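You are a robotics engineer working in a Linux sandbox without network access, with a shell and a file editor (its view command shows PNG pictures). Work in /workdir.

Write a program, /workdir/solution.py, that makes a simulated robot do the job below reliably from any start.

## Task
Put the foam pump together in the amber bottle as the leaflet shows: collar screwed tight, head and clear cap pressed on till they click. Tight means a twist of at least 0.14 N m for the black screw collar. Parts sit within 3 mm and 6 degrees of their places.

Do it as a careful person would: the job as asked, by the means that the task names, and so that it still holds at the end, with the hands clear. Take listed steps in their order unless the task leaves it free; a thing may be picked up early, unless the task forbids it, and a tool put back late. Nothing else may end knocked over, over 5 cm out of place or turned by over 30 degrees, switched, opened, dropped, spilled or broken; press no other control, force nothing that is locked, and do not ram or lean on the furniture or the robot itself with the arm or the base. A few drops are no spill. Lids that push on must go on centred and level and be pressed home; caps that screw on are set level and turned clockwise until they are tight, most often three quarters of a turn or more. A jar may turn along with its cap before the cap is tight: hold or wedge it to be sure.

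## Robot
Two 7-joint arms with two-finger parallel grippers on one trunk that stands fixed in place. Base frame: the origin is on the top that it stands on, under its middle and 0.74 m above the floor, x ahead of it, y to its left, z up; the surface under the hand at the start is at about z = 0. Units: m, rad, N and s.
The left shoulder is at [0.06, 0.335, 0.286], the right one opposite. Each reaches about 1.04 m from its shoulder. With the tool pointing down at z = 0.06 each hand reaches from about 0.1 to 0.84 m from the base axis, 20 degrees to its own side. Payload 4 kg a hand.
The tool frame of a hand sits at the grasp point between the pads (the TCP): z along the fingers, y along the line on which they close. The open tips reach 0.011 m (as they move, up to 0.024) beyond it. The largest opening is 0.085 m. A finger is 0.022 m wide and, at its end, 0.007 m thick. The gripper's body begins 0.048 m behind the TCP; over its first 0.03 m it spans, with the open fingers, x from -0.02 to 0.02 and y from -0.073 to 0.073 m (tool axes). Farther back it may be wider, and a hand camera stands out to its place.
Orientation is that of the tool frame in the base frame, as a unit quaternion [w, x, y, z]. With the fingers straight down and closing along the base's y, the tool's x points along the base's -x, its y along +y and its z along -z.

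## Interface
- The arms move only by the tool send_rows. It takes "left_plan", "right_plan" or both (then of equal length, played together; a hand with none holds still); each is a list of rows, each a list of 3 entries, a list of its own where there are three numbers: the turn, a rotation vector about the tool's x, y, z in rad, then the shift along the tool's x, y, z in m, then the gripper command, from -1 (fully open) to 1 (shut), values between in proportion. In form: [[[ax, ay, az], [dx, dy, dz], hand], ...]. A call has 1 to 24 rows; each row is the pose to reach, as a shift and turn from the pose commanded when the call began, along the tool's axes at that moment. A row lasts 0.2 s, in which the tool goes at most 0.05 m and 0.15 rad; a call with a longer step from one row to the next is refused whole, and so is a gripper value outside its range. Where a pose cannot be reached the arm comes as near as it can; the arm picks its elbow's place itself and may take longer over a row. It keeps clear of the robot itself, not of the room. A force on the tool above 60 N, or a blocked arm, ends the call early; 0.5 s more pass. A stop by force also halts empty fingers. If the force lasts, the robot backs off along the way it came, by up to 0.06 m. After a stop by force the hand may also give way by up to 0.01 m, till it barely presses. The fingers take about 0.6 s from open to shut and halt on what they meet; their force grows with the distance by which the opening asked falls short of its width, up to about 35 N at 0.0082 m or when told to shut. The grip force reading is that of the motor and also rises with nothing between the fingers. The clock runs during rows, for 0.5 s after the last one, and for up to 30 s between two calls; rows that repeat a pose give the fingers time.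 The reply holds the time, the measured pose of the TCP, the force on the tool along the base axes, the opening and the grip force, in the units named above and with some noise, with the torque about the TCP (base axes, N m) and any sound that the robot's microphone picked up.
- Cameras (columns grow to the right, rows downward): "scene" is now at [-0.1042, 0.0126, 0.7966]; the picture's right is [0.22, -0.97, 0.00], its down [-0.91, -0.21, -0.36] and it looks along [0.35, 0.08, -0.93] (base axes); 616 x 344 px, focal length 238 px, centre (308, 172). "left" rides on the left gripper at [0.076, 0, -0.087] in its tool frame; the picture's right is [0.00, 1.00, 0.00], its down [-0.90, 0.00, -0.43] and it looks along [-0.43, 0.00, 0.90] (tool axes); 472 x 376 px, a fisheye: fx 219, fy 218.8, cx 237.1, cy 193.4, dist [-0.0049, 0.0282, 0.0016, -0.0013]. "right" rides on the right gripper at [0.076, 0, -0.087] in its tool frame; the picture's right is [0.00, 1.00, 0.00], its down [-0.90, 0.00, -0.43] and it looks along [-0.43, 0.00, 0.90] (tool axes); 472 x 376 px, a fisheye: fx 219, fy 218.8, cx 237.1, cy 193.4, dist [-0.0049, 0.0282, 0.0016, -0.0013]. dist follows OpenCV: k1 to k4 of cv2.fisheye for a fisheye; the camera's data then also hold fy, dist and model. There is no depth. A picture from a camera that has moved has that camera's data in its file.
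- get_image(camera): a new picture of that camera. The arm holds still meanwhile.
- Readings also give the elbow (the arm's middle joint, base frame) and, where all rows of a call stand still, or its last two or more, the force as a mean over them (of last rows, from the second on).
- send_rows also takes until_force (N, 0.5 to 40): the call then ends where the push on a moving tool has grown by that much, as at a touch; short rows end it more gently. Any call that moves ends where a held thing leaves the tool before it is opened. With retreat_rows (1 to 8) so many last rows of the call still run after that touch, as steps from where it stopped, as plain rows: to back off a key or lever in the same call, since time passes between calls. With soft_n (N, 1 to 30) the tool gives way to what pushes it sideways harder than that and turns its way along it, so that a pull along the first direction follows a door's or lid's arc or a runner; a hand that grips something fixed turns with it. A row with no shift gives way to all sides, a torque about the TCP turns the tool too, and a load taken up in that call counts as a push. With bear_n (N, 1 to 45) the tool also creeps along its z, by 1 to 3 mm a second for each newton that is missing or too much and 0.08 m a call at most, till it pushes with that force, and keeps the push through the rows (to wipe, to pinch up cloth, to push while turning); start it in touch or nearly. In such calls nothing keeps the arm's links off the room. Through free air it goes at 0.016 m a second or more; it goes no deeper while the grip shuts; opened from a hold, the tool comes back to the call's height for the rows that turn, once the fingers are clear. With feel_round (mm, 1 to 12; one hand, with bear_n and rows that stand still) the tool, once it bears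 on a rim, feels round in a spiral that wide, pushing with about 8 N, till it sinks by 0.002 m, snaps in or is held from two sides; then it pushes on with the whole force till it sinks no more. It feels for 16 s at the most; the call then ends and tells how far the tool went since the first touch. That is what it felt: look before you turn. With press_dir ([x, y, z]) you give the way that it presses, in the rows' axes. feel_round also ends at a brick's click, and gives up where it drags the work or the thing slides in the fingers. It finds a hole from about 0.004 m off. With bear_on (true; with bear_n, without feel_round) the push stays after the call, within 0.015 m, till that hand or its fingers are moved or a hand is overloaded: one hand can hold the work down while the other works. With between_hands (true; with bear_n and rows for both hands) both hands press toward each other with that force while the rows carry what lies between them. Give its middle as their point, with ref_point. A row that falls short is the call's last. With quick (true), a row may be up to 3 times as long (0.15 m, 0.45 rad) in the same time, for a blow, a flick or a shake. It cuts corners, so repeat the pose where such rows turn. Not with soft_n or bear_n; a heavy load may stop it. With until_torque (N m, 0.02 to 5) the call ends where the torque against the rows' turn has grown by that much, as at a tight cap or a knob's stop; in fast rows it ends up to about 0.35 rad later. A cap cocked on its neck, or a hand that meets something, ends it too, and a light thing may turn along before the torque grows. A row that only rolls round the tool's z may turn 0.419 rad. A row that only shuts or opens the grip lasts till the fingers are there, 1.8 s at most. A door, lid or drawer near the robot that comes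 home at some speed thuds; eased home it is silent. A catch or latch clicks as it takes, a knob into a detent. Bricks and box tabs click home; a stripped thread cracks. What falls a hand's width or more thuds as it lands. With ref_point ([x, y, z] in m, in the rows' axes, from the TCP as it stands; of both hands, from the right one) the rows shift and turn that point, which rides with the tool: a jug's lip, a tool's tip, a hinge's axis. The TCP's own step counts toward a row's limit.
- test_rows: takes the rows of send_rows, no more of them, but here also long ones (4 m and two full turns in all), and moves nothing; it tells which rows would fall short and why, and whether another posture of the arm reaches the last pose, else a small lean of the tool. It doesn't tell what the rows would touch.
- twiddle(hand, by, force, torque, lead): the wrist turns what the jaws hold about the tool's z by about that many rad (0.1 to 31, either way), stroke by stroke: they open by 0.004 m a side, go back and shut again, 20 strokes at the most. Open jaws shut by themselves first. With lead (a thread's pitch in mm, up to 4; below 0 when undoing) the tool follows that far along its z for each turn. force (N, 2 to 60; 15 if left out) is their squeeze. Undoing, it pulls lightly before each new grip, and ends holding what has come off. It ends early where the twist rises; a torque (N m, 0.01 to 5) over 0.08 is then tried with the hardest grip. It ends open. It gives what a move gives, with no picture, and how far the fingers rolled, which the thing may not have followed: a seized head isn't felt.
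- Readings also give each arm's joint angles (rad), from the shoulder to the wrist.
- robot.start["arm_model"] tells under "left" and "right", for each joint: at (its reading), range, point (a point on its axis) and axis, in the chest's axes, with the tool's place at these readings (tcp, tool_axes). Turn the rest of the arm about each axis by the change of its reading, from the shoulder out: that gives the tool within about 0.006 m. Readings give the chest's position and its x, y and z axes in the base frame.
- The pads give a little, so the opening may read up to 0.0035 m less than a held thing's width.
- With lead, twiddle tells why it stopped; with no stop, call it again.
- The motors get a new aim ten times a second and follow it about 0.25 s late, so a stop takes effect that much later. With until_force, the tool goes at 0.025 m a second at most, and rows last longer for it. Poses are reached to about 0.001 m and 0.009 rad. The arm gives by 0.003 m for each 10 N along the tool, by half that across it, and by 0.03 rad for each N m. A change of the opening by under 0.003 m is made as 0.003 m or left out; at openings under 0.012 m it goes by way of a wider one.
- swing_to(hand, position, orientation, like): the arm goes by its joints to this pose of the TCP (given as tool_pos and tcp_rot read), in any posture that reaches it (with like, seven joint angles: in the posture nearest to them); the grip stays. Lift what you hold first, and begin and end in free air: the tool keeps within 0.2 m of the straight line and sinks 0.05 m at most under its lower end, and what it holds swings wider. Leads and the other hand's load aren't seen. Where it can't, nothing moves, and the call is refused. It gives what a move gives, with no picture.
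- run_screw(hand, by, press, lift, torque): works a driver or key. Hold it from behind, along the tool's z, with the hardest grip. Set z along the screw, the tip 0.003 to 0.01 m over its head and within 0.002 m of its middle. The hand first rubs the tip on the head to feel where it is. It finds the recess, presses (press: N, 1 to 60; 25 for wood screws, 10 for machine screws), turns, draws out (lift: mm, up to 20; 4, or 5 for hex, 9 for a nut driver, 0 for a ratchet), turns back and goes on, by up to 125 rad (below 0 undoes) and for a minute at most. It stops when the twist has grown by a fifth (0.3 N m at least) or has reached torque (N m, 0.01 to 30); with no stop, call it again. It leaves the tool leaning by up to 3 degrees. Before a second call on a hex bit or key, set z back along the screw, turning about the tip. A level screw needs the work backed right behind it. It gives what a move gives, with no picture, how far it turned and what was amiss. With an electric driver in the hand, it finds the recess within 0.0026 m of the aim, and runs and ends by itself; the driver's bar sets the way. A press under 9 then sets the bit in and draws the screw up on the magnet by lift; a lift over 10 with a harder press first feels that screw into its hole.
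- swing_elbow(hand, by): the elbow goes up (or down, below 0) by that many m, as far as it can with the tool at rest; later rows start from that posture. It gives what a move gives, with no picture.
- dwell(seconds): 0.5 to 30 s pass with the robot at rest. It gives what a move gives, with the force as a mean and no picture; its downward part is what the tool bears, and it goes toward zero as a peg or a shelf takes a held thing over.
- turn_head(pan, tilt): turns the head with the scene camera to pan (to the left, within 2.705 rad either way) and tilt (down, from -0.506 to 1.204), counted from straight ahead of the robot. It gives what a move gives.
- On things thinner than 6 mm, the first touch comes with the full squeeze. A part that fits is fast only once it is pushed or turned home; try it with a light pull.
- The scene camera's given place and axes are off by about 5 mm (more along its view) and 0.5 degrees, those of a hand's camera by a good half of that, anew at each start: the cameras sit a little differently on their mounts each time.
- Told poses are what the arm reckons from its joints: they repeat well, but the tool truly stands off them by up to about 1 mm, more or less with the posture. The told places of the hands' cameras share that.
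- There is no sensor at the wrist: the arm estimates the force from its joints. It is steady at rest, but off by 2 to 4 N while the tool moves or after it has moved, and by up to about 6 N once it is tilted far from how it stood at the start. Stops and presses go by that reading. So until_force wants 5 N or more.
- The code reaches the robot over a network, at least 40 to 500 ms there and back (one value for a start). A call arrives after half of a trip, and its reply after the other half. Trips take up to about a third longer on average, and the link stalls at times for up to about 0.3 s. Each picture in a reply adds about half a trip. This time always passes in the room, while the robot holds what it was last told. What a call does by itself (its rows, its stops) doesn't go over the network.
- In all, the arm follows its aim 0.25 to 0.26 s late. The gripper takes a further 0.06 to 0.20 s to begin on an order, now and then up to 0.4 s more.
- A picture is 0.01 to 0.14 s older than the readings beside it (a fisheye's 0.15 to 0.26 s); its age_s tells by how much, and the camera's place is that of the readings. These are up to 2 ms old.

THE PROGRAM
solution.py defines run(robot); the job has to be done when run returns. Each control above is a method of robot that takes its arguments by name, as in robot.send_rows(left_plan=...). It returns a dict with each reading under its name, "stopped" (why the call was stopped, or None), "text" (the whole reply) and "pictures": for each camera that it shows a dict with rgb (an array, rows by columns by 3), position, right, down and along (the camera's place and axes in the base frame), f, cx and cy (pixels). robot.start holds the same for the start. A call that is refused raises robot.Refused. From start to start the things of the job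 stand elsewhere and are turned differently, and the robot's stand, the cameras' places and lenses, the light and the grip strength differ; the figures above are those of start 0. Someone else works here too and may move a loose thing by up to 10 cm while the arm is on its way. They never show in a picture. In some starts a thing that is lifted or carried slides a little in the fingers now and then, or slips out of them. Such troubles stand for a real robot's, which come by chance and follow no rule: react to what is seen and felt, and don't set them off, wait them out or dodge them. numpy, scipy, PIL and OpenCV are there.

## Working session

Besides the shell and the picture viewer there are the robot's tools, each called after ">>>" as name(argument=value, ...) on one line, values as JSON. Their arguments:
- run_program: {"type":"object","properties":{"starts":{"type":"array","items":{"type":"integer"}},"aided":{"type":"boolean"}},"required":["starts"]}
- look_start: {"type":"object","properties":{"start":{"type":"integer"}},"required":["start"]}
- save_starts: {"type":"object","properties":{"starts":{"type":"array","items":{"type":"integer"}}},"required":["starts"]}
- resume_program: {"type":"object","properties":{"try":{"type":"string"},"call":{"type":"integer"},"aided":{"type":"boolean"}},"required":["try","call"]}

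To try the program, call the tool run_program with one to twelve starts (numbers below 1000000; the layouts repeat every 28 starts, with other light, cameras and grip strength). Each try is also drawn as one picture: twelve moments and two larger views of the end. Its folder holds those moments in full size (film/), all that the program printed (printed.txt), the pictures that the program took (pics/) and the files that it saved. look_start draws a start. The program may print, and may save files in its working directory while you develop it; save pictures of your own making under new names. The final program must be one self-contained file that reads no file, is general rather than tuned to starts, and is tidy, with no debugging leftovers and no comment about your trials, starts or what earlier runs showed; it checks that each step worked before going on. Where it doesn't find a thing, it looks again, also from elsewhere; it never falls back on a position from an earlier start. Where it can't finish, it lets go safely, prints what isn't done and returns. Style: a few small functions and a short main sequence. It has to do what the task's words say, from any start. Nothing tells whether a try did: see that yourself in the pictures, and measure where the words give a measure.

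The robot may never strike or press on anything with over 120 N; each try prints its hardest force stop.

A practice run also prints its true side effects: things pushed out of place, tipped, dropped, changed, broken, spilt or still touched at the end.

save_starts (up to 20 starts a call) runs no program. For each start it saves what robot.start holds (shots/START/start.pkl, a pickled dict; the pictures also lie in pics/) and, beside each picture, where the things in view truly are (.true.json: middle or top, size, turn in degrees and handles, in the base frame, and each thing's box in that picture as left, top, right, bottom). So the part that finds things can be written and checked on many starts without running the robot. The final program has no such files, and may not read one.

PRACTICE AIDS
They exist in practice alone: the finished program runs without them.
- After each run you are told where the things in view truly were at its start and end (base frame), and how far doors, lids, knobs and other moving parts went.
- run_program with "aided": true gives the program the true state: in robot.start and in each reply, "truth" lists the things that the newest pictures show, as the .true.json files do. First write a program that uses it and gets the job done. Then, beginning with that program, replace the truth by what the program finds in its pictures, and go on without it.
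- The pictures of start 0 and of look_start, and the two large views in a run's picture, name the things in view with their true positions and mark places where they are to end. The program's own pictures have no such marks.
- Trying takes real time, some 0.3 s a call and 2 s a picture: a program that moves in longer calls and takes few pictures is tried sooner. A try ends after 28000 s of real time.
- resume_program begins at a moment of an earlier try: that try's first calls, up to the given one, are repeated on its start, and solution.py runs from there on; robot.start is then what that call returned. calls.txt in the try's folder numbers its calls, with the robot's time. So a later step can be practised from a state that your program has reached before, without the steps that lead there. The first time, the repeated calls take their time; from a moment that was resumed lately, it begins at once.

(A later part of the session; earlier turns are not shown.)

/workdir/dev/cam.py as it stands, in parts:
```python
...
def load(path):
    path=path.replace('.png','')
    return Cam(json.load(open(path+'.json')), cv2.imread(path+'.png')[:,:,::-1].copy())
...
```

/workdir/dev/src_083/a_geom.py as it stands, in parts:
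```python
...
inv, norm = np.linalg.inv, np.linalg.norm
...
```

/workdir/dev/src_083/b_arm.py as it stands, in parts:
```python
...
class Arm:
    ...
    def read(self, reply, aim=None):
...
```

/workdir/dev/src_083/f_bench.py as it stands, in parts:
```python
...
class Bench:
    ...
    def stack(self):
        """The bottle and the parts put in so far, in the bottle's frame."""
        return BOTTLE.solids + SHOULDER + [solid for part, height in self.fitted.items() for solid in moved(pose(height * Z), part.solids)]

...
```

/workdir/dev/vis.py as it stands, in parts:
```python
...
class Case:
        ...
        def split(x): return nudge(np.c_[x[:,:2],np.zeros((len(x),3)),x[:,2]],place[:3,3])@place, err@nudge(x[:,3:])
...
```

View /workdir/runs/083_start439/film.png

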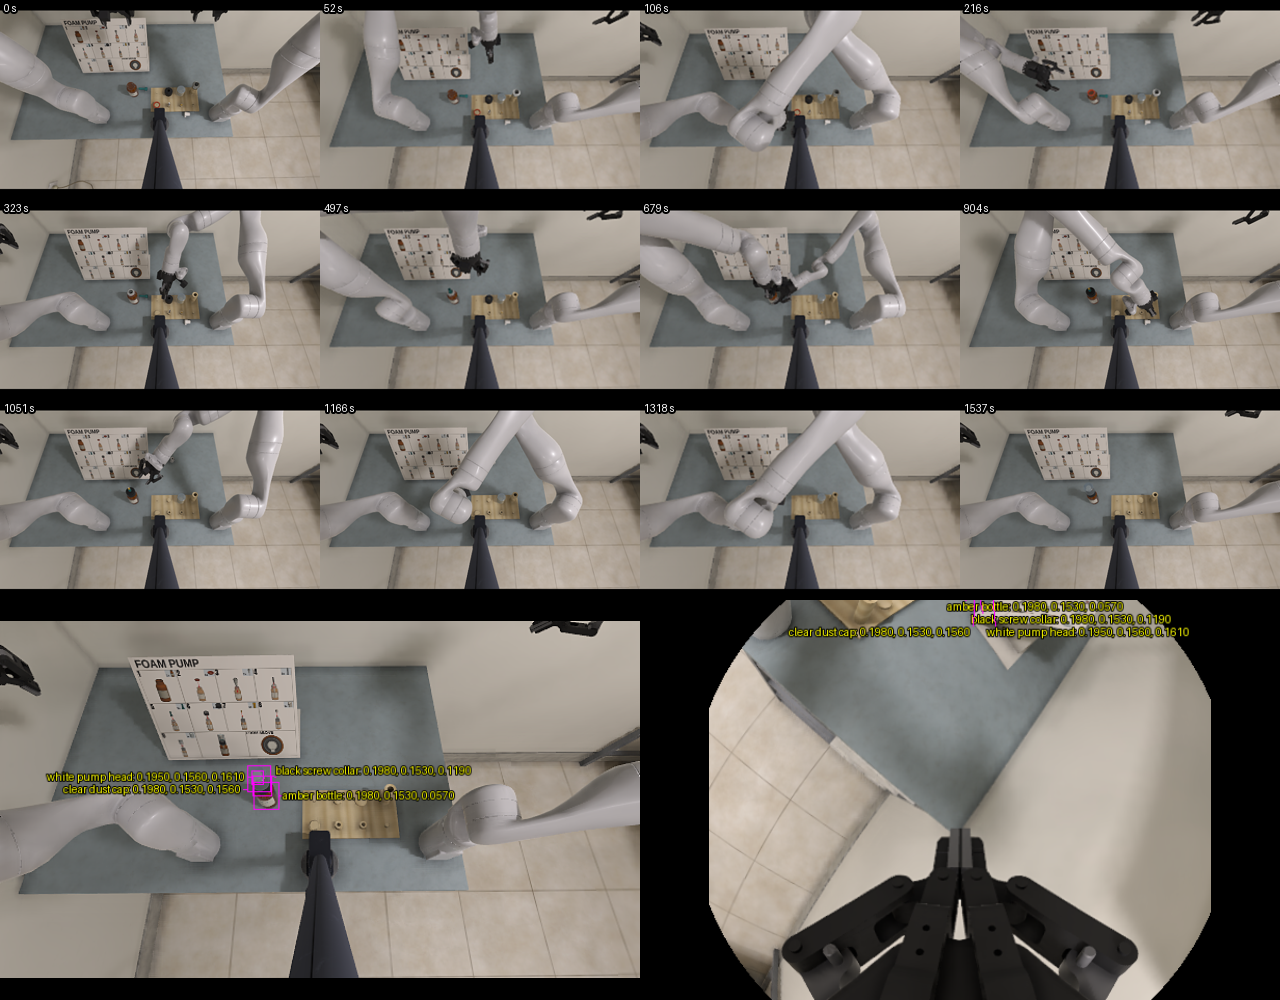

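```bash
cd /workdir && cat > /tmp/v2.py <<'EOF'
import glob,json,cv2,numpy as np,sys
B={420:(.168,.182),422:(.140,.161),423:(.179,.136),425:(.165,-.216),427:(.192,.11),428:(.157,.182),430:(.118,-.206),432:(.166,-.203),435:(.162,-.22),436:(.153,.12),439:(.198,.153),443:(.204,.173)}
rows=[];W=120
for n,(x,y) in B.items():
    crops=[];last=-9;pair=False
    for k,f in enumerate(sorted(glob.glob(f'runs/083_start{n}/pics/*.png'))):
        if 'scene' in f: continue
        try: c=json.load(open(f[:-4]+'.json'))
        except Exception: continue
        d=np.array([x,y,.125])-c['position']; l=np.array([d@c['right'],d@c['down'],d@c['along']]); r=np.hypot(*l[:2]); a=np.arctan2(r,l[2])
        if a<.42 and .125<np.linalg.norm(d)<.225:
            u=np.array([c['cx'],c['cy']])+c['f']*a*l[:2]/r
            im=cv2.imread(f); s=1.0*np.linalg.norm(d)/.18
            cr=cv2.warpAffine(im,np.array([[s,0,W/2-s*u[0]],[0,s,W/2-s*u[1]]]),(W,W),flags=cv2.INTER_CUBIC)
            if k==last+1 and crops and pair: crops[-1]=cr; pair=False
            else: crops.append(cr); pair=True
            last=k
    print(n,len(crops))
    crops=crops[:9]+crops[9:][-4:]; cv2.putText(crops[0],str(n),(2,12),0,.45,(0,255,255),1)
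    rows.append(np.hstack(crops+[0*crops[0]]*(13-len(crops))))
cv2.imwrite("/tmp/m1.png",np.vstack(rows[:6])); cv2.imwrite("/tmp/m2.png",np.vstack(rows[6:]))
ends=[]
for n in B:
    im=cv2.imread(sorted(glob.glob(f'runs/083_start{n}/film/*.png'))[-1]); im=cv2.resize(im,(520,290)); cv2.putText(im,str(n),(4,18),0,.6,(0,255,255),2); ends.append(im)
cv2.imwrite("/tmp/m3.png",np.vstack([np.hstack(ends[i:i+3]) for i in range(0,12,3)]))
EOF
python /tmp/v2.py
```

```text
420 21
422 29
423 24
425 22
427 24
428 24
430 29
432 25
435 23
436 27
439 27
443 26
```

View /tmp/m1.png

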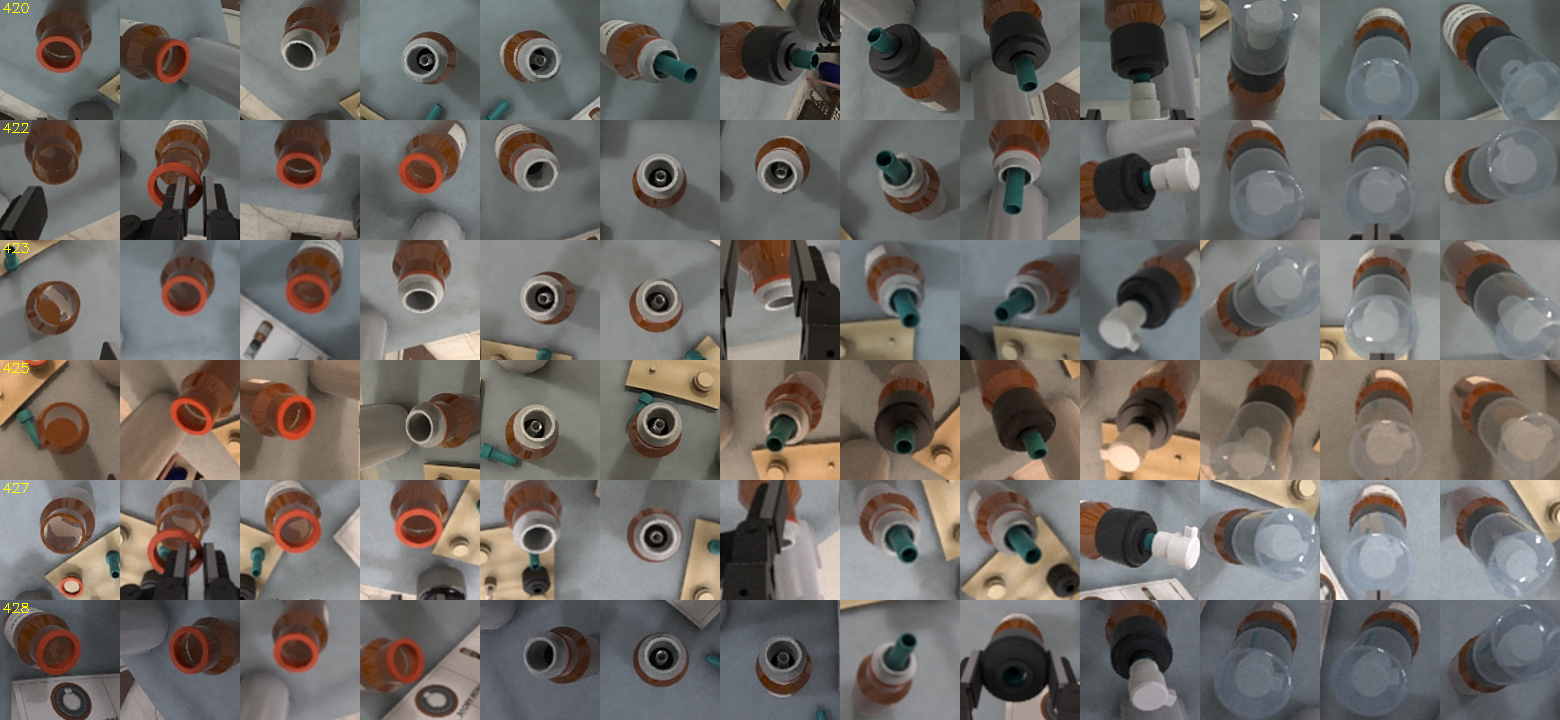

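View /tmp/m2.png

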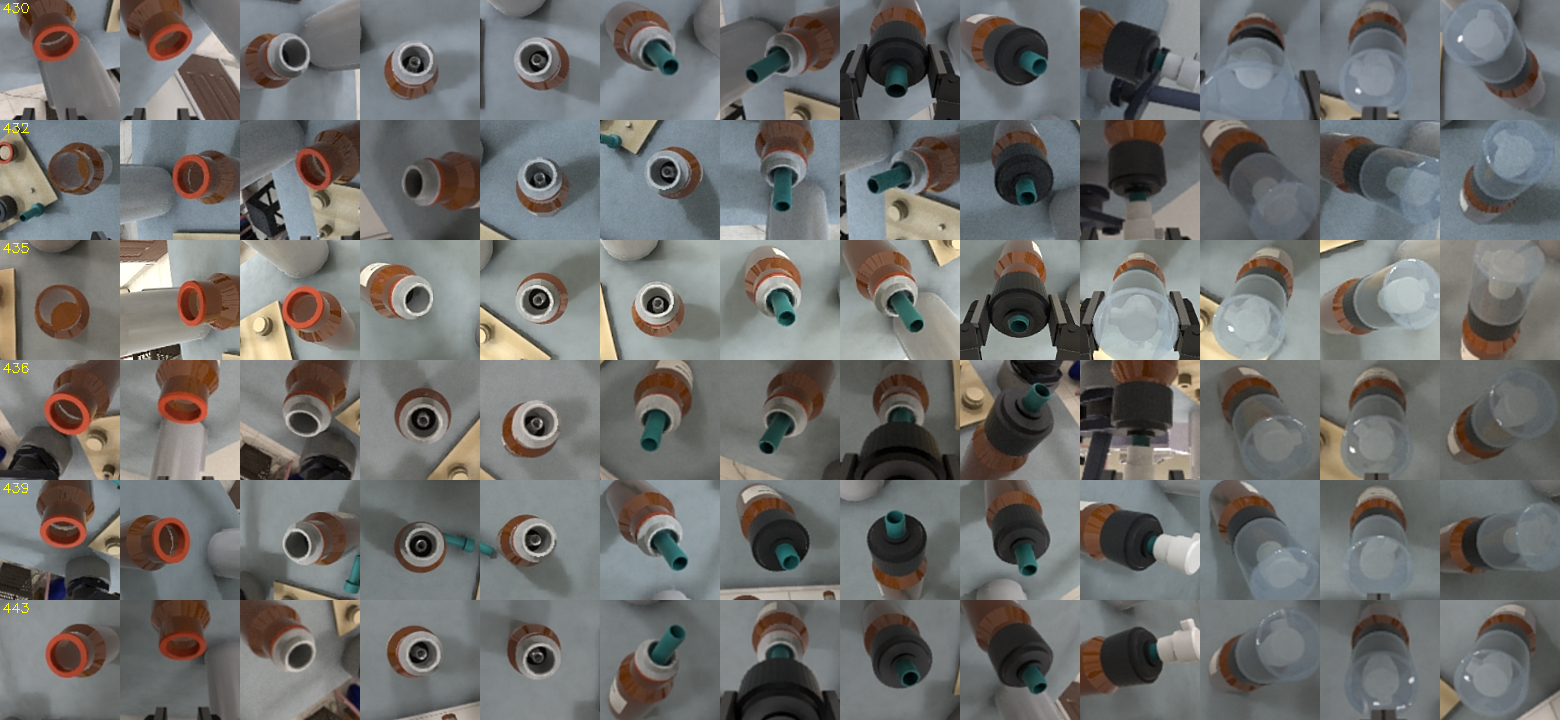

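View /tmp/m3.png

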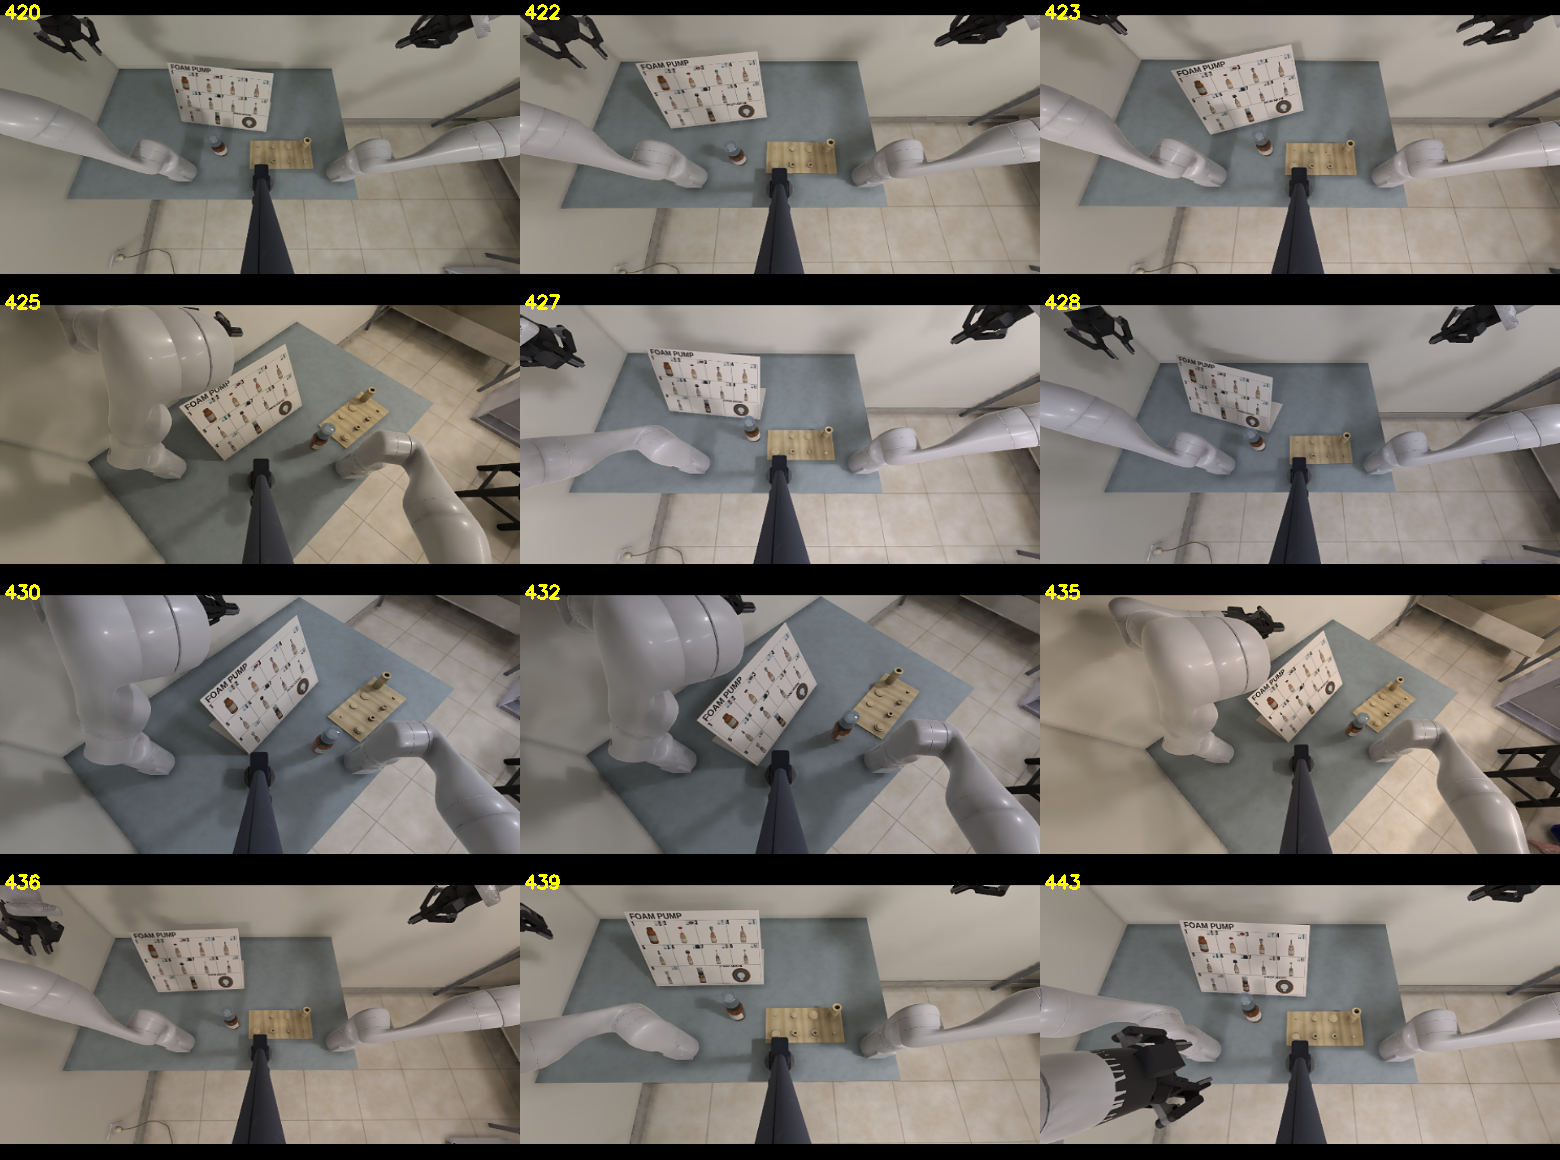

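```bash
cd /workdir && cat > /tmp/v3.py <<'EOF'
import glob,json,cv2,numpy as np,sys
B={420:(.168,.182),422:(.140,.161),423:(.179,.136),425:(.165,-.216),427:(.192,.11),428:(.157,.182),430:(.118,-.206),432:(.166,-.203),435:(.162,-.22),436:(.153,.12),439:(.198,.153),443:(.204,.173)}
W=150
def crops_of(n,z,zoom=1.3,amax=.42,far=.225):
    x,y=B[n];out=[]
    for f in sorted(glob.glob(f'runs/083_start{n}/pics/*.png')):
        if 'scene' in f: continue
        try: c=json.load(open(f[:-4]+'.json'))
        except Exception: continue
        d=np.array([x,y,z])-c['position']; l=np.array([d@c['right'],d@c['down'],d@c['along']]); r=np.hypot(*l[:2]); a=np.arctan2(r,l[2])
        if a<amax and .11<np.linalg.norm(d)<far:
            u=np.array([c['cx'],c['cy']])+c['f']*a*l[:2]/r
            s=zoom*np.linalg.norm(d)/.18
            out.append((f,cv2.warpAffine(cv2.imread(f),np.array([[s,0,W/2-s*u[0]],[0,s,W/2-s*u[1]]]),(W,W),flags=cv2.INTER_CUBIC),c))
    return out
tiles=[]
for n in B:
    cs=crops_of(n,.15,amax=.25,far=.2)
    def yellow(cr):
        p=cr[45:105,45:105].astype(float)+5
        return (((p[...,2]/p[...,0])>1.7)&((p[...,1]/p[...,2])>.75)&(p[...,2]>70)).sum()
    best=sorted(cs,key=lambda t:-yellow(t[1]))[:2]
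    t=np.hstack([b[1] for b in best]); cv2.putText(t,str(n),(2,14),0,.5,(0,255,255),1); tiles.append(t)
cv2.imwrite('/tmp/m1.png',np.vstack([np.hstack(tiles[i:i+4]) for i in range(0,12,4)]))
cs=crops_of(436,.16,zoom=1.5,amax=.6,far=.27)[-24:]
ts=[]
for f,cr,c in cs:
    cv2.putText(cr,f.split('/')[-1][:-4],(2,12),0,.4,(0,255,255),1); ts.append(cr)
cv2.imwrite('/tmp/m2.png',np.vstack([np.hstack(ts[i:i+8]) for i in range(0,24,8)]))
EOF
python /tmp/v3.py; tail -95 runs/083_start436/calls.txt | cut -c1-60 | paste - - - | column -t | head -40; grep -c . runs/083_start436/calls.txt
```

```text
540bash: column: command not found
```

View /tmp/m1.png

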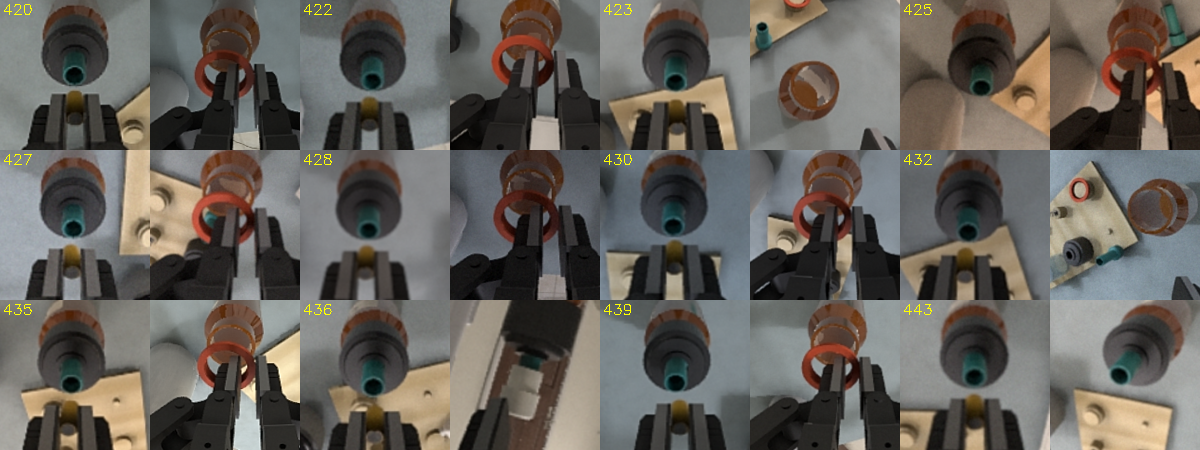

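View /tmp/m2.png

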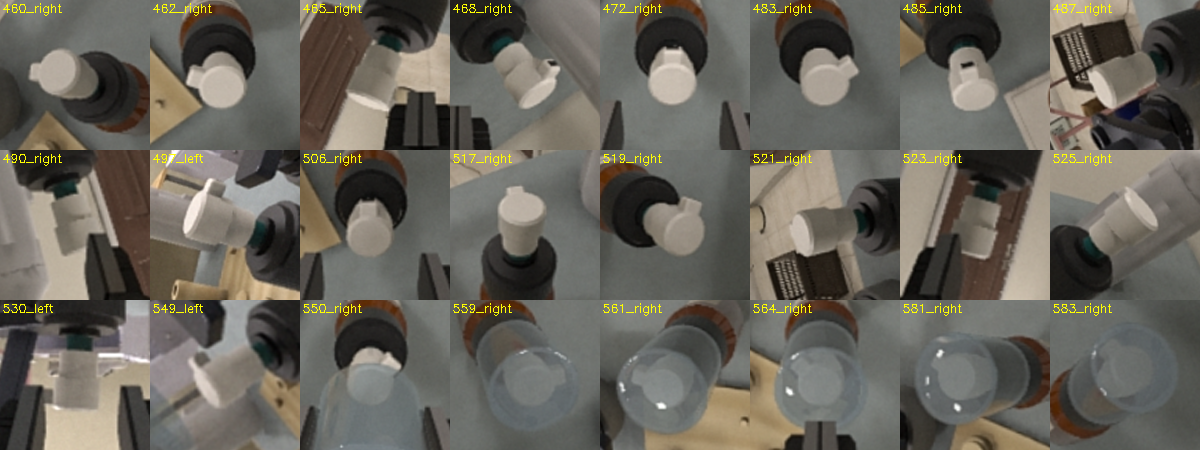

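```bash
cd /workdir && cat > /tmp/v4.py <<'EOF'
exec(open('/tmp/v3.py').read().split("tiles=[]")[0])
tiles=[]
for n in B:
    cs=crops_of(n,.16,amax=.45,far=.23,zoom=1.4)
    def yellow(cr):
        p=cr[60:90,60:90].astype(float)+5
        return (((p[...,2]/p[...,0])>1.5)&((p[...,1]/p[...,2])>.68)&(p[...,2]>45)).sum()
    def teal(cr):
        p=cr[45:105,45:105].astype(float)+5
        return ((p[...,1]/p[...,2])>1.3).sum()
    idx=[i for i,t in enumerate(cs) if yellow(t[1])>25 and teal(t[1])>25]
    best=[cs[i] for i in idx[-2:]] or cs[:1]
    best=(best*2)[:2]
    t=np.hstack([b[1] for b in best]); cv2.putText(t,str(n)+' '+best[0][0].split('/')[-1][:3]+' '+best[1][0].split('/')[-1][:3],(2,14),0,.5,(0,255,255),1); tiles.append(t)
cv2.imwrite('/tmp/m1.png',np.vstack([np.hstack(tiles[i:i+4]) for i in range(0,12,4)]))
# top-plane rectified views of the head in 436
def rect(f,c,x,y,z,half=.028,N=224):
    g=np.linspace(half,-half,N); P=np.stack([x+g[:,None]+0*g[None],y+g[None]+0*g[:,None],z+0*g[:,None]*g[None]],-1)-c['position']
    l=np.stack([P@c['right'],P@c['down'],P@c['along']],-1); r=np.hypot(l[...,0],l[...,1]); a=np.arctan2(r,l[...,2]); k=c['dist']
    a=a*(1+k[0]*a**2+k[1]*a**4+k[2]*a**6+k[3]*a**8)
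    return cv2.remap(cv2.imread(f),np.float32(c['cx']-.5+c['f']*a*l[...,0]/r),np.float32(c['cy']-.5+c['fy']*a*l[...,1]/r),cv2.INTER_CUBIC)
ts=[]
for name in '483_right 485_right 506_right 517_right 519_right 549_left 559_right 561_right 564_right 581_right 583_right 497_left'.split():
    f=f'runs/083_start436/pics/{name}.png'; c=json.load(open(f[:-4]+'.json')); im=rect(f,c,.152,.12,.174)
    im=cv2.normalize(im,None,0,255,cv2.NORM_MINMAX); cv2.putText(im,name,(2,12),0,.45,(0,255,255),1); ts.append(im)
cv2.imwrite('/tmp/m2.png',np.vstack([np.hstack(ts[:6]),np.hstack(ts[6:])]))
EOF
python /tmp/v4.py
```

```text
(no output)
```

View /tmp/m1.png

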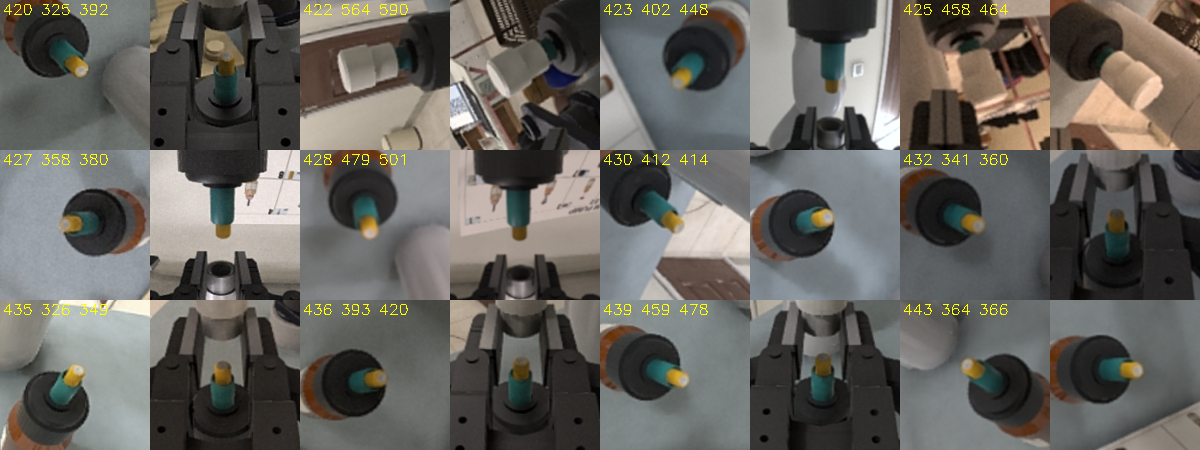

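View /tmp/m2.png

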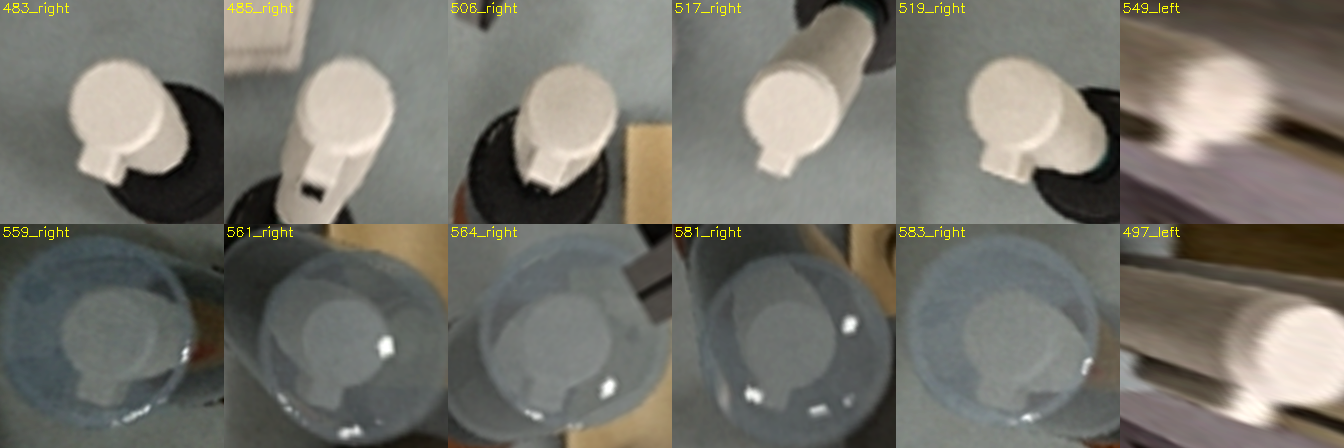

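```bash
cd /workdir && cat > /tmp/v5.py <<'EOF'
exec(open('/tmp/v3.py').read().split("tiles=[]")[0])
rows=[]
for n,lo,hi in ((422,400,500),(425,330,430)):
    cs=[t for t in crops_of(n,.16,amax=.45,far=.23,zoom=1.4) if lo<int(t[0].split('/')[-1][:3])<hi][:9]
    for f,cr,c in cs: cv2.putText(cr,f'{n} '+f.split('/')[-1][:3],(2,14),0,.5,(0,255,255),1)
    rows.append(np.hstack([t[1] for t in cs]+[np.zeros((W,W,3),np.uint8)]*(9-len(cs))))
cv2.imwrite('/tmp/m1.png',np.vstack(rows))
EOF
python /tmp/v5.py; sed -n '/^def look(/,/^def assembly/p' src/g_watch.py; sed -n '/^def calibrate/,/^def view_of/p' src/g_watch.py; sed -n '/^class View/,/^class Match/p' src/d_vision.py; sed -n '/^def triangulate/,$p' src/d_vision.py; ls runs/083_start436/pics | grep png | tail -32 | tr '\n' ' '
```

```text
def look(bench, point, span, count, views=(), leans=(0, 0.6), arms=()):
    """Views of a point from several sides, added to those at hand; an arm that holds something does the looking itself."""
    views = list(views)

    def alike(way):
        return 5 * sum(max(0, 0.55 - norm(unit(view.eye - point) - way)) for view in views)
    arms = arms or [arm for arm in bench.arms if arm.part] or bench.arms
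    for _ in range(count):
        plan = bench.plan_look(point, span, leans, arms, alike) or not views and bench.plan_look(point, span + 0.08, leans, arms, alike)
        if plan:
            with suppress(Trouble):
                bench.send(*plan[1:])
                views.append(glance(bench, plan[1]))
    require(views, "no hand can get a sight of the place")
    return views


def matches_of(bench, thing, views, place, screens=[]):
    """The thing as it would show among the others, at about this place or in the open."""
    others, shape = MAST[:3] + ARM_BASES + bench.things(thing) + screens, assembly(bench) if thing is BOTTLE else thing
    return [Match(shape, view, others, nearby(others, middle_of(thing, place), 0.04 * (thing is not BOARD))) for view in views]


def assembly(bench):
def calibrate(arm, picture):
    """Find how the hand's camera sits on its mount from where it sees the open fingers."""
    view = View(picture, np.zeros((0, 4))).within(arm.tool)
    pads = fit([Match(PADS, view, [])], np.eye(4), [0.003, 0.003, 0.003, 0, 0, 0.004], blurs=(BLURS[0], *BLURS))
    arm.camera_error = inv(view.frame) @ inv(pads.place) @ view.frame


def picture_of(bench, camera):
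    return bench.robot.get_image(camera=camera)["pictures"][camera]


def view_of(bench, picture, arm=None, loaded=True):
class View:
    """One picture with its camera, its colours as against the table's, its edges and how far the robot lets it see."""

    def __init__(self, picture, balls, mount=None):
        axes = Rotation.from_matrix(np.column_stack([picture[key] for key in ("right", "down", "along")])).as_matrix()
        self.mount, self.lens = mount, picture.get("dist")
        self.frame = pose(picture["position"], axes) @ (mount.camera_error if mount else np.eye(4))
        self.focal, self.centre = np.array([picture["f"], picture.get("fy", picture["f"])]), np.array([picture["cx"], picture["cy"]]) - 0.5
        tone = np.log(np.float32(picture["rgb"]) + 12)
        self.edges, self.glitter = edge_maps(picture["rgb"]), np.clip(cv2.cornerMinEigenVal(tone.mean(2), 5) / 0.015, 0, 1)
        flat = (np.dstack(np.meshgrid(np.arange(0, tone.shape[1], 2), np.arange(0, tone.shape[0], 2))) + 0.01 - self.centre) / self.focal
        angles = np.linspace(0, 1.5, 300)
        angle = np.interp(norm(flat, axis=-1, keepdims=True), self.bent(angles), angles)
        self.rays = np.dstack([unit(flat) * np.sin(angle), np.cos(angle)])
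        self.free = np.where(angle[..., 0] < 1.02, np.float32(9), 0)
        for ball in carry(inv(self.frame), balls):
            along, square = self.rays @ ball[:3], ball[:3] @ ball[:3] - ball[3] ** 2
            hit = along > np.sqrt(square) if square > 0 else along > 9
            self.free[hit] = np.minimum(self.free[hit], along[hit] - ball[3] / 2)
        red, green, blue = cv2.split(blurred(tone, 0.7))
        hues = np.dstack([red - green, blue - green, (red + green + blue) / 3])
        ground = np.stack(np.meshgrid(np.arange(0, 0.5, 0.01), np.arange(-0.5, 0.5, 0.01), [0]), -1).reshape(-1, 3)
        ground = ground[self.sees(ground, self.free)]
        tints = sample(blurred(hues, 2), self.pixels(ground)[None])[0] if len(ground) else hues[0]
        self.hues = hues - np.median(tints[np.argsort(tints[:, 0] - tints[:, 1] - 0.05 * tints[:, 2])[:1 + len(tints) // 3]], 0)

    @property
    def eye(self):
        return self.frame[:3, 3]

    def within(self, frame):
        """This view with its camera counted from another frame."""
        self.frame = inv(frame) @ self.frame
        return self

    def bent(self, angle):
        return np.tan(np.minimum(angle, 1.5)) if self.lens is None else angle * np.polyval([*self.lens[::-1], 1], angle * angle)

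    def pixels(self, points, frame=np.eye(4)):
        """Where the points of a frame, or of a stack of frames, fall in the picture."""
        local = carry(inv(self.frame) @ frame, points)
        across = np.hypot(local[..., 0], local[..., 1]) + 1e-9
        return np.float32(local[..., :2] * (self.bent(np.arctan2(across, local[..., 2])) / across)[..., None] * self.focal + self.centre)

    def depth(self, solids):
        """How far each ray runs free, at half the picture's size."""
        depth = self.free.copy()
        for frame, half in moved(inv(self.frame), solids):
            middle, size = frame[:3, 3], norm(np.where(np.isinf(half), 0, half))
            near = self.rays @ middle > np.sqrt(middle @ middle - size ** 2) if norm(middle) > size else depth > 0
            depth[near] = np.minimum(depth[near], first_hit(np.zeros(3), self.rays[near], [(frame, half)]))
        return depth

    def sees(self, points, depth):
        column, row = np.int32(np.clip(self.pixels(points) / 2 + 1.5, 0, np.add(depth.shape[::-1], 1))).T
        return np.pad(depth, 1)[row, column] > norm(points - self.eye, axis=1) - 0.008

    def share(self, colour):
        """How much each pixel looks like a colour, from 0 to 1."""
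        if colour not in COLOURS:
            return self.glitter if colour == "glitter" else np.full_like(self.glitter, 0.4)
        low, high = np.float32(COLOURS[colour]).T
        return np.exp(-np.square((self.hues - np.clip(self.hues, low, high)) / np.float32([0.02, 0.04, 0.15])).sum(2))


def edges_of(frame, half, eye, step):
    """Points along the rims and flanks of a rod or the edges of a block: place, tangent times length, inward direction."""
    spaced = [np.linspace(-1, 1, 2 * int(min(size, 1) / step) + 5)[1::2, None] for size in 2 * half]
    if np.isinf(half[1]):
        radial, local = heading(around(int(6.3 * half[0] / step) + 8)), (eye - frame[:3, 3]) @ frame[:3, :3]
        lines = [(half[0] * radial + end * half[2] * Z, 2 * np.pi * half[0] * np.cross(Z, radial)) for end in (-1, 1)]
        swing = np.arccos(min(1, half[0] / norm(local[:2])))
        lines += [(half[0] * heading(np.arctan2(local[1], local[0]) + side * swing) + spaced[2] * half[2] * Z, 2 * half[2] * Z) for side in (-1, 1)]
    else:
        lines = [(np.roll([0, *corner], k) * half + spaced[k] * np.roll(X, k) * half, 2 * np.roll(X, k) * half)
                 for k in range(3) for corner in itertools.product((-1, 1), repeat=2)]
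    points, tangents = np.vstack([line for line, _ in lines]), np.vstack([0 * line + way / len(line) for line, way in lines])
    return carry(frame, points), tangents @ frame[:3, :3].T, -points @ frame[:3, :3].T


class Match:
def triangulate(matches, place, doubt):
    """Shift a pose toward the lines of sight on which the views show the thing, as far as the doubt along each axis allows."""
    weight, pull, sights = np.diag(1 / np.square(doubt)), np.zeros(3), []
    for match in matches:
        find, ray = fit([match], place, [0.0015] * 3 + [0] * 3, blurs=BLURS[1:]), unit(middle_of(match.thing, place) - match.view.eye)
        across, shift = (np.eye(3) - np.outer(ray, ray)) * (find.quality > 0.1), (find.place - place)[:3, 3]
        trust = across * min(1, find.score / 40) / 0.0007 ** 2
        weight, pull, sights = weight + trust, pull + trust @ shift, sights + [(find.score, find.length, across, shift)]
    move, (scores, lengths, _, _) = np.linalg.solve(weight, pull), zip(*sights)
    return Find(pose(move) @ place, sum(scores), sum(lengths), [across @ (shift - move) for *_, across, shift in sights])


def line_up(views, find):
    """Take out each camera's own small error, so that all views show a find just where it is."""
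    for view, miss in zip(views, find.misses):
        view.within(pose(miss))


def seeds(matches, centre, radius, ground):
    """Spots over which the views agree on the thing's colour against the bare ground."""
    thing = matches[0].thing
    steps = np.arange(-radius, radius, max(thing.size / 15, 0.003))
    spots = np.stack(np.meshgrid(centre[0] + steps, centre[1] + steps, [0]), -1).reshape(-1, 3)
    votes, depths = np.zeros(len(spots)), [match.against(ground) if thing in PARTS else match.depth for match in matches]
    for height in (0.05, 0.06) if thing is CAP else (0.01, 0.02, 0.03) if thing in PARTS else [np.clip(thing.middle[2], 0, 0.05)]:
        points = spots + height * Z
        seen = [match.view.sees(points, depth) for match, depth in zip(matches, depths)]
        shares = [sample(match.shares[BLURS[1]], match.view.pixels(points).reshape(len(steps), -1, 2)).ravel() for match in matches]
        votes = np.maximum(votes, np.multiply(seen, shares).sum(0) / (np.sum(seen, 0) + 1))
    allowed = (distance(spots, ground) < 0.002) & (norm((spots - centre)[:, :2], axis=1) < radius)
    votes = allowed * blurred((votes * allowed).reshape(len(steps), -1), 0.5 * thing.size / (steps[1] - steps[0])).ravel()
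    least = 0.25 * votes.max()
    while votes.max() > least:
        spot = spots[votes.argmax()]
        votes[norm(spots - spot, axis=1) < (max(1.7 * thing.size, 0.02) if thing in PARTS else thing.size)] = 0
        yield spot


def stances(thing):
    """The ways a thing may stand or lie with its middle over the origin."""
    if thing not in PARTS:
        ways = turn(Z, around(1 if thing.name == BOTTLE.name else 24))
    else:
        rolls = [turn(Z, roll) for roll in ((-1.2, 1.2) if thing is HEAD else (0,))]
        ways = [flip @ turn(Z, yaw) for flip in (np.eye(4), turn(X, np.pi))[:1 + (thing is not CAP)] for yaw in around(8 if thing is HEAD else 1)]
        ways += [turn(Z, yaw) @ turn(Y, 0.28) for yaw in around(8) if thing in (SEAL, COLLAR, CAP)]
        ways += [turn(Z, yaw) @ lying(thing) @ roll for yaw in around(16) for roll in rolls]
        ways += [turn(Z, yaw) @ turn(Y, 1.17) for yaw in around(16) if thing is HEAD]      # propped on its spout
    return [pose(-carry(way, thing.middle[None])[0] * [1, 1, 0]) @ way for way in ways]


def settled(thing, place, ground):
    """The pose raised or lowered till the thing touches the table or the board."""
    skin = carry(place, thing.skin)
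    floor = np.where(distance(skin * [1, 1, 0] + 0.005 * Z, ground) < 0, 0.009, 0)
    return lifted(place, np.max(floor - skin[:, 2])) if thing in PARTS else place


def rested(thing, place, ground):
    """A found pose put right: standing or lying flat where it nearly does, and on the ground where it nearly touches it."""
    for up, least in [(Z, 0.99), (-Z, 0.99)] + [([-0.4, side, 0], 0.93) for side in (-0.917, 0.917) if thing is HEAD]:
        if place[2, :3] @ up > least:
            place = nudge(np.r_[0, 0, 0, np.cross(place[:3, :3] @ up, Z)], middle_of(thing, place)) @ place
    return settled(thing, place, ground) if abs(settled(thing, place, ground) - place).max() < 0.004 else place


def middle_of(thing, place):
    return carry(place, thing.middle[None])[0]


def freedom(thing, shift, angle):
    """How a thing at rest may be off: parts in any way, the others only along the table."""
    return [shift, shift, 0.4 * shift, angle, angle, angle] if thing in PARTS else [shift, shift, 0, 0, 0, angle * (thing.name != BOTTLE.name)]


def best_finds(finds, count):
    return sorted(finds, key=lambda find: -find.score)[:count]


def search(matches, centre, radius, ground, count=5, blurs=BLURS):
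    """The best find of a thing on the ground within a circle."""
    thing, rough = matches[0].thing, []
    reach, coarse = max(0.3 * thing.size, 0.005), BLURS[thing in PARTS]
    for spot in itertools.islice(seeds(matches, centre, radius, ground), count):
        near = sorted(matches, key=lambda match: norm(match.view.eye - spot) - match.view.sees(spot[None] + 0.02 * Z, match.depth)[0])[:3]
        rough += [fit(near, settled(thing, pose(spot) @ stance, ground), [reach, reach, 0, 0, 0, 0.12], blurs=(coarse, blurs[-1]), rounds=3)
                  for stance in stances(thing)]
    finds = best_finds([fit(matches, settled(thing, find.place, ground), freedom(thing, 0.6 * reach, 0.1), ground, (coarse, *blurs[1:]))
                        for find in best_finds(rough, 8)], 2) or [Find(np.eye(4), 0, 0)]
    if thing is HEAD:
        finds = best_finds([fit(matches, finds[0].place @ turn(Z, roll), freedom(thing, MM, 0.05), ground, BLURS[1:], 2) for roll in around(24)], 2)
    return best_finds([fit(matches, find.place, freedom(thing, 0.3 * reach, 0.05), ground, blurs[1:]) for find in finds], 1)[0]
420_right.png 430_right.png 432_right.png 437_right.png 460_right.png 462_right.png 465_right.png 468_right.png 472_right.png 483_right.png 485_right.png 487_right.png 490_right.png 497_left.png 506_right.png 517_right.png 519_right.png 521_right.png 523_right.png 525_right.png 530_left.png 532_left.png 534_left.png 535_scene.png 541_right.png 549_left.png 550_right.png 559_right.png 561_right.png 564_right.png 581_right.png 583_right.png 
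```

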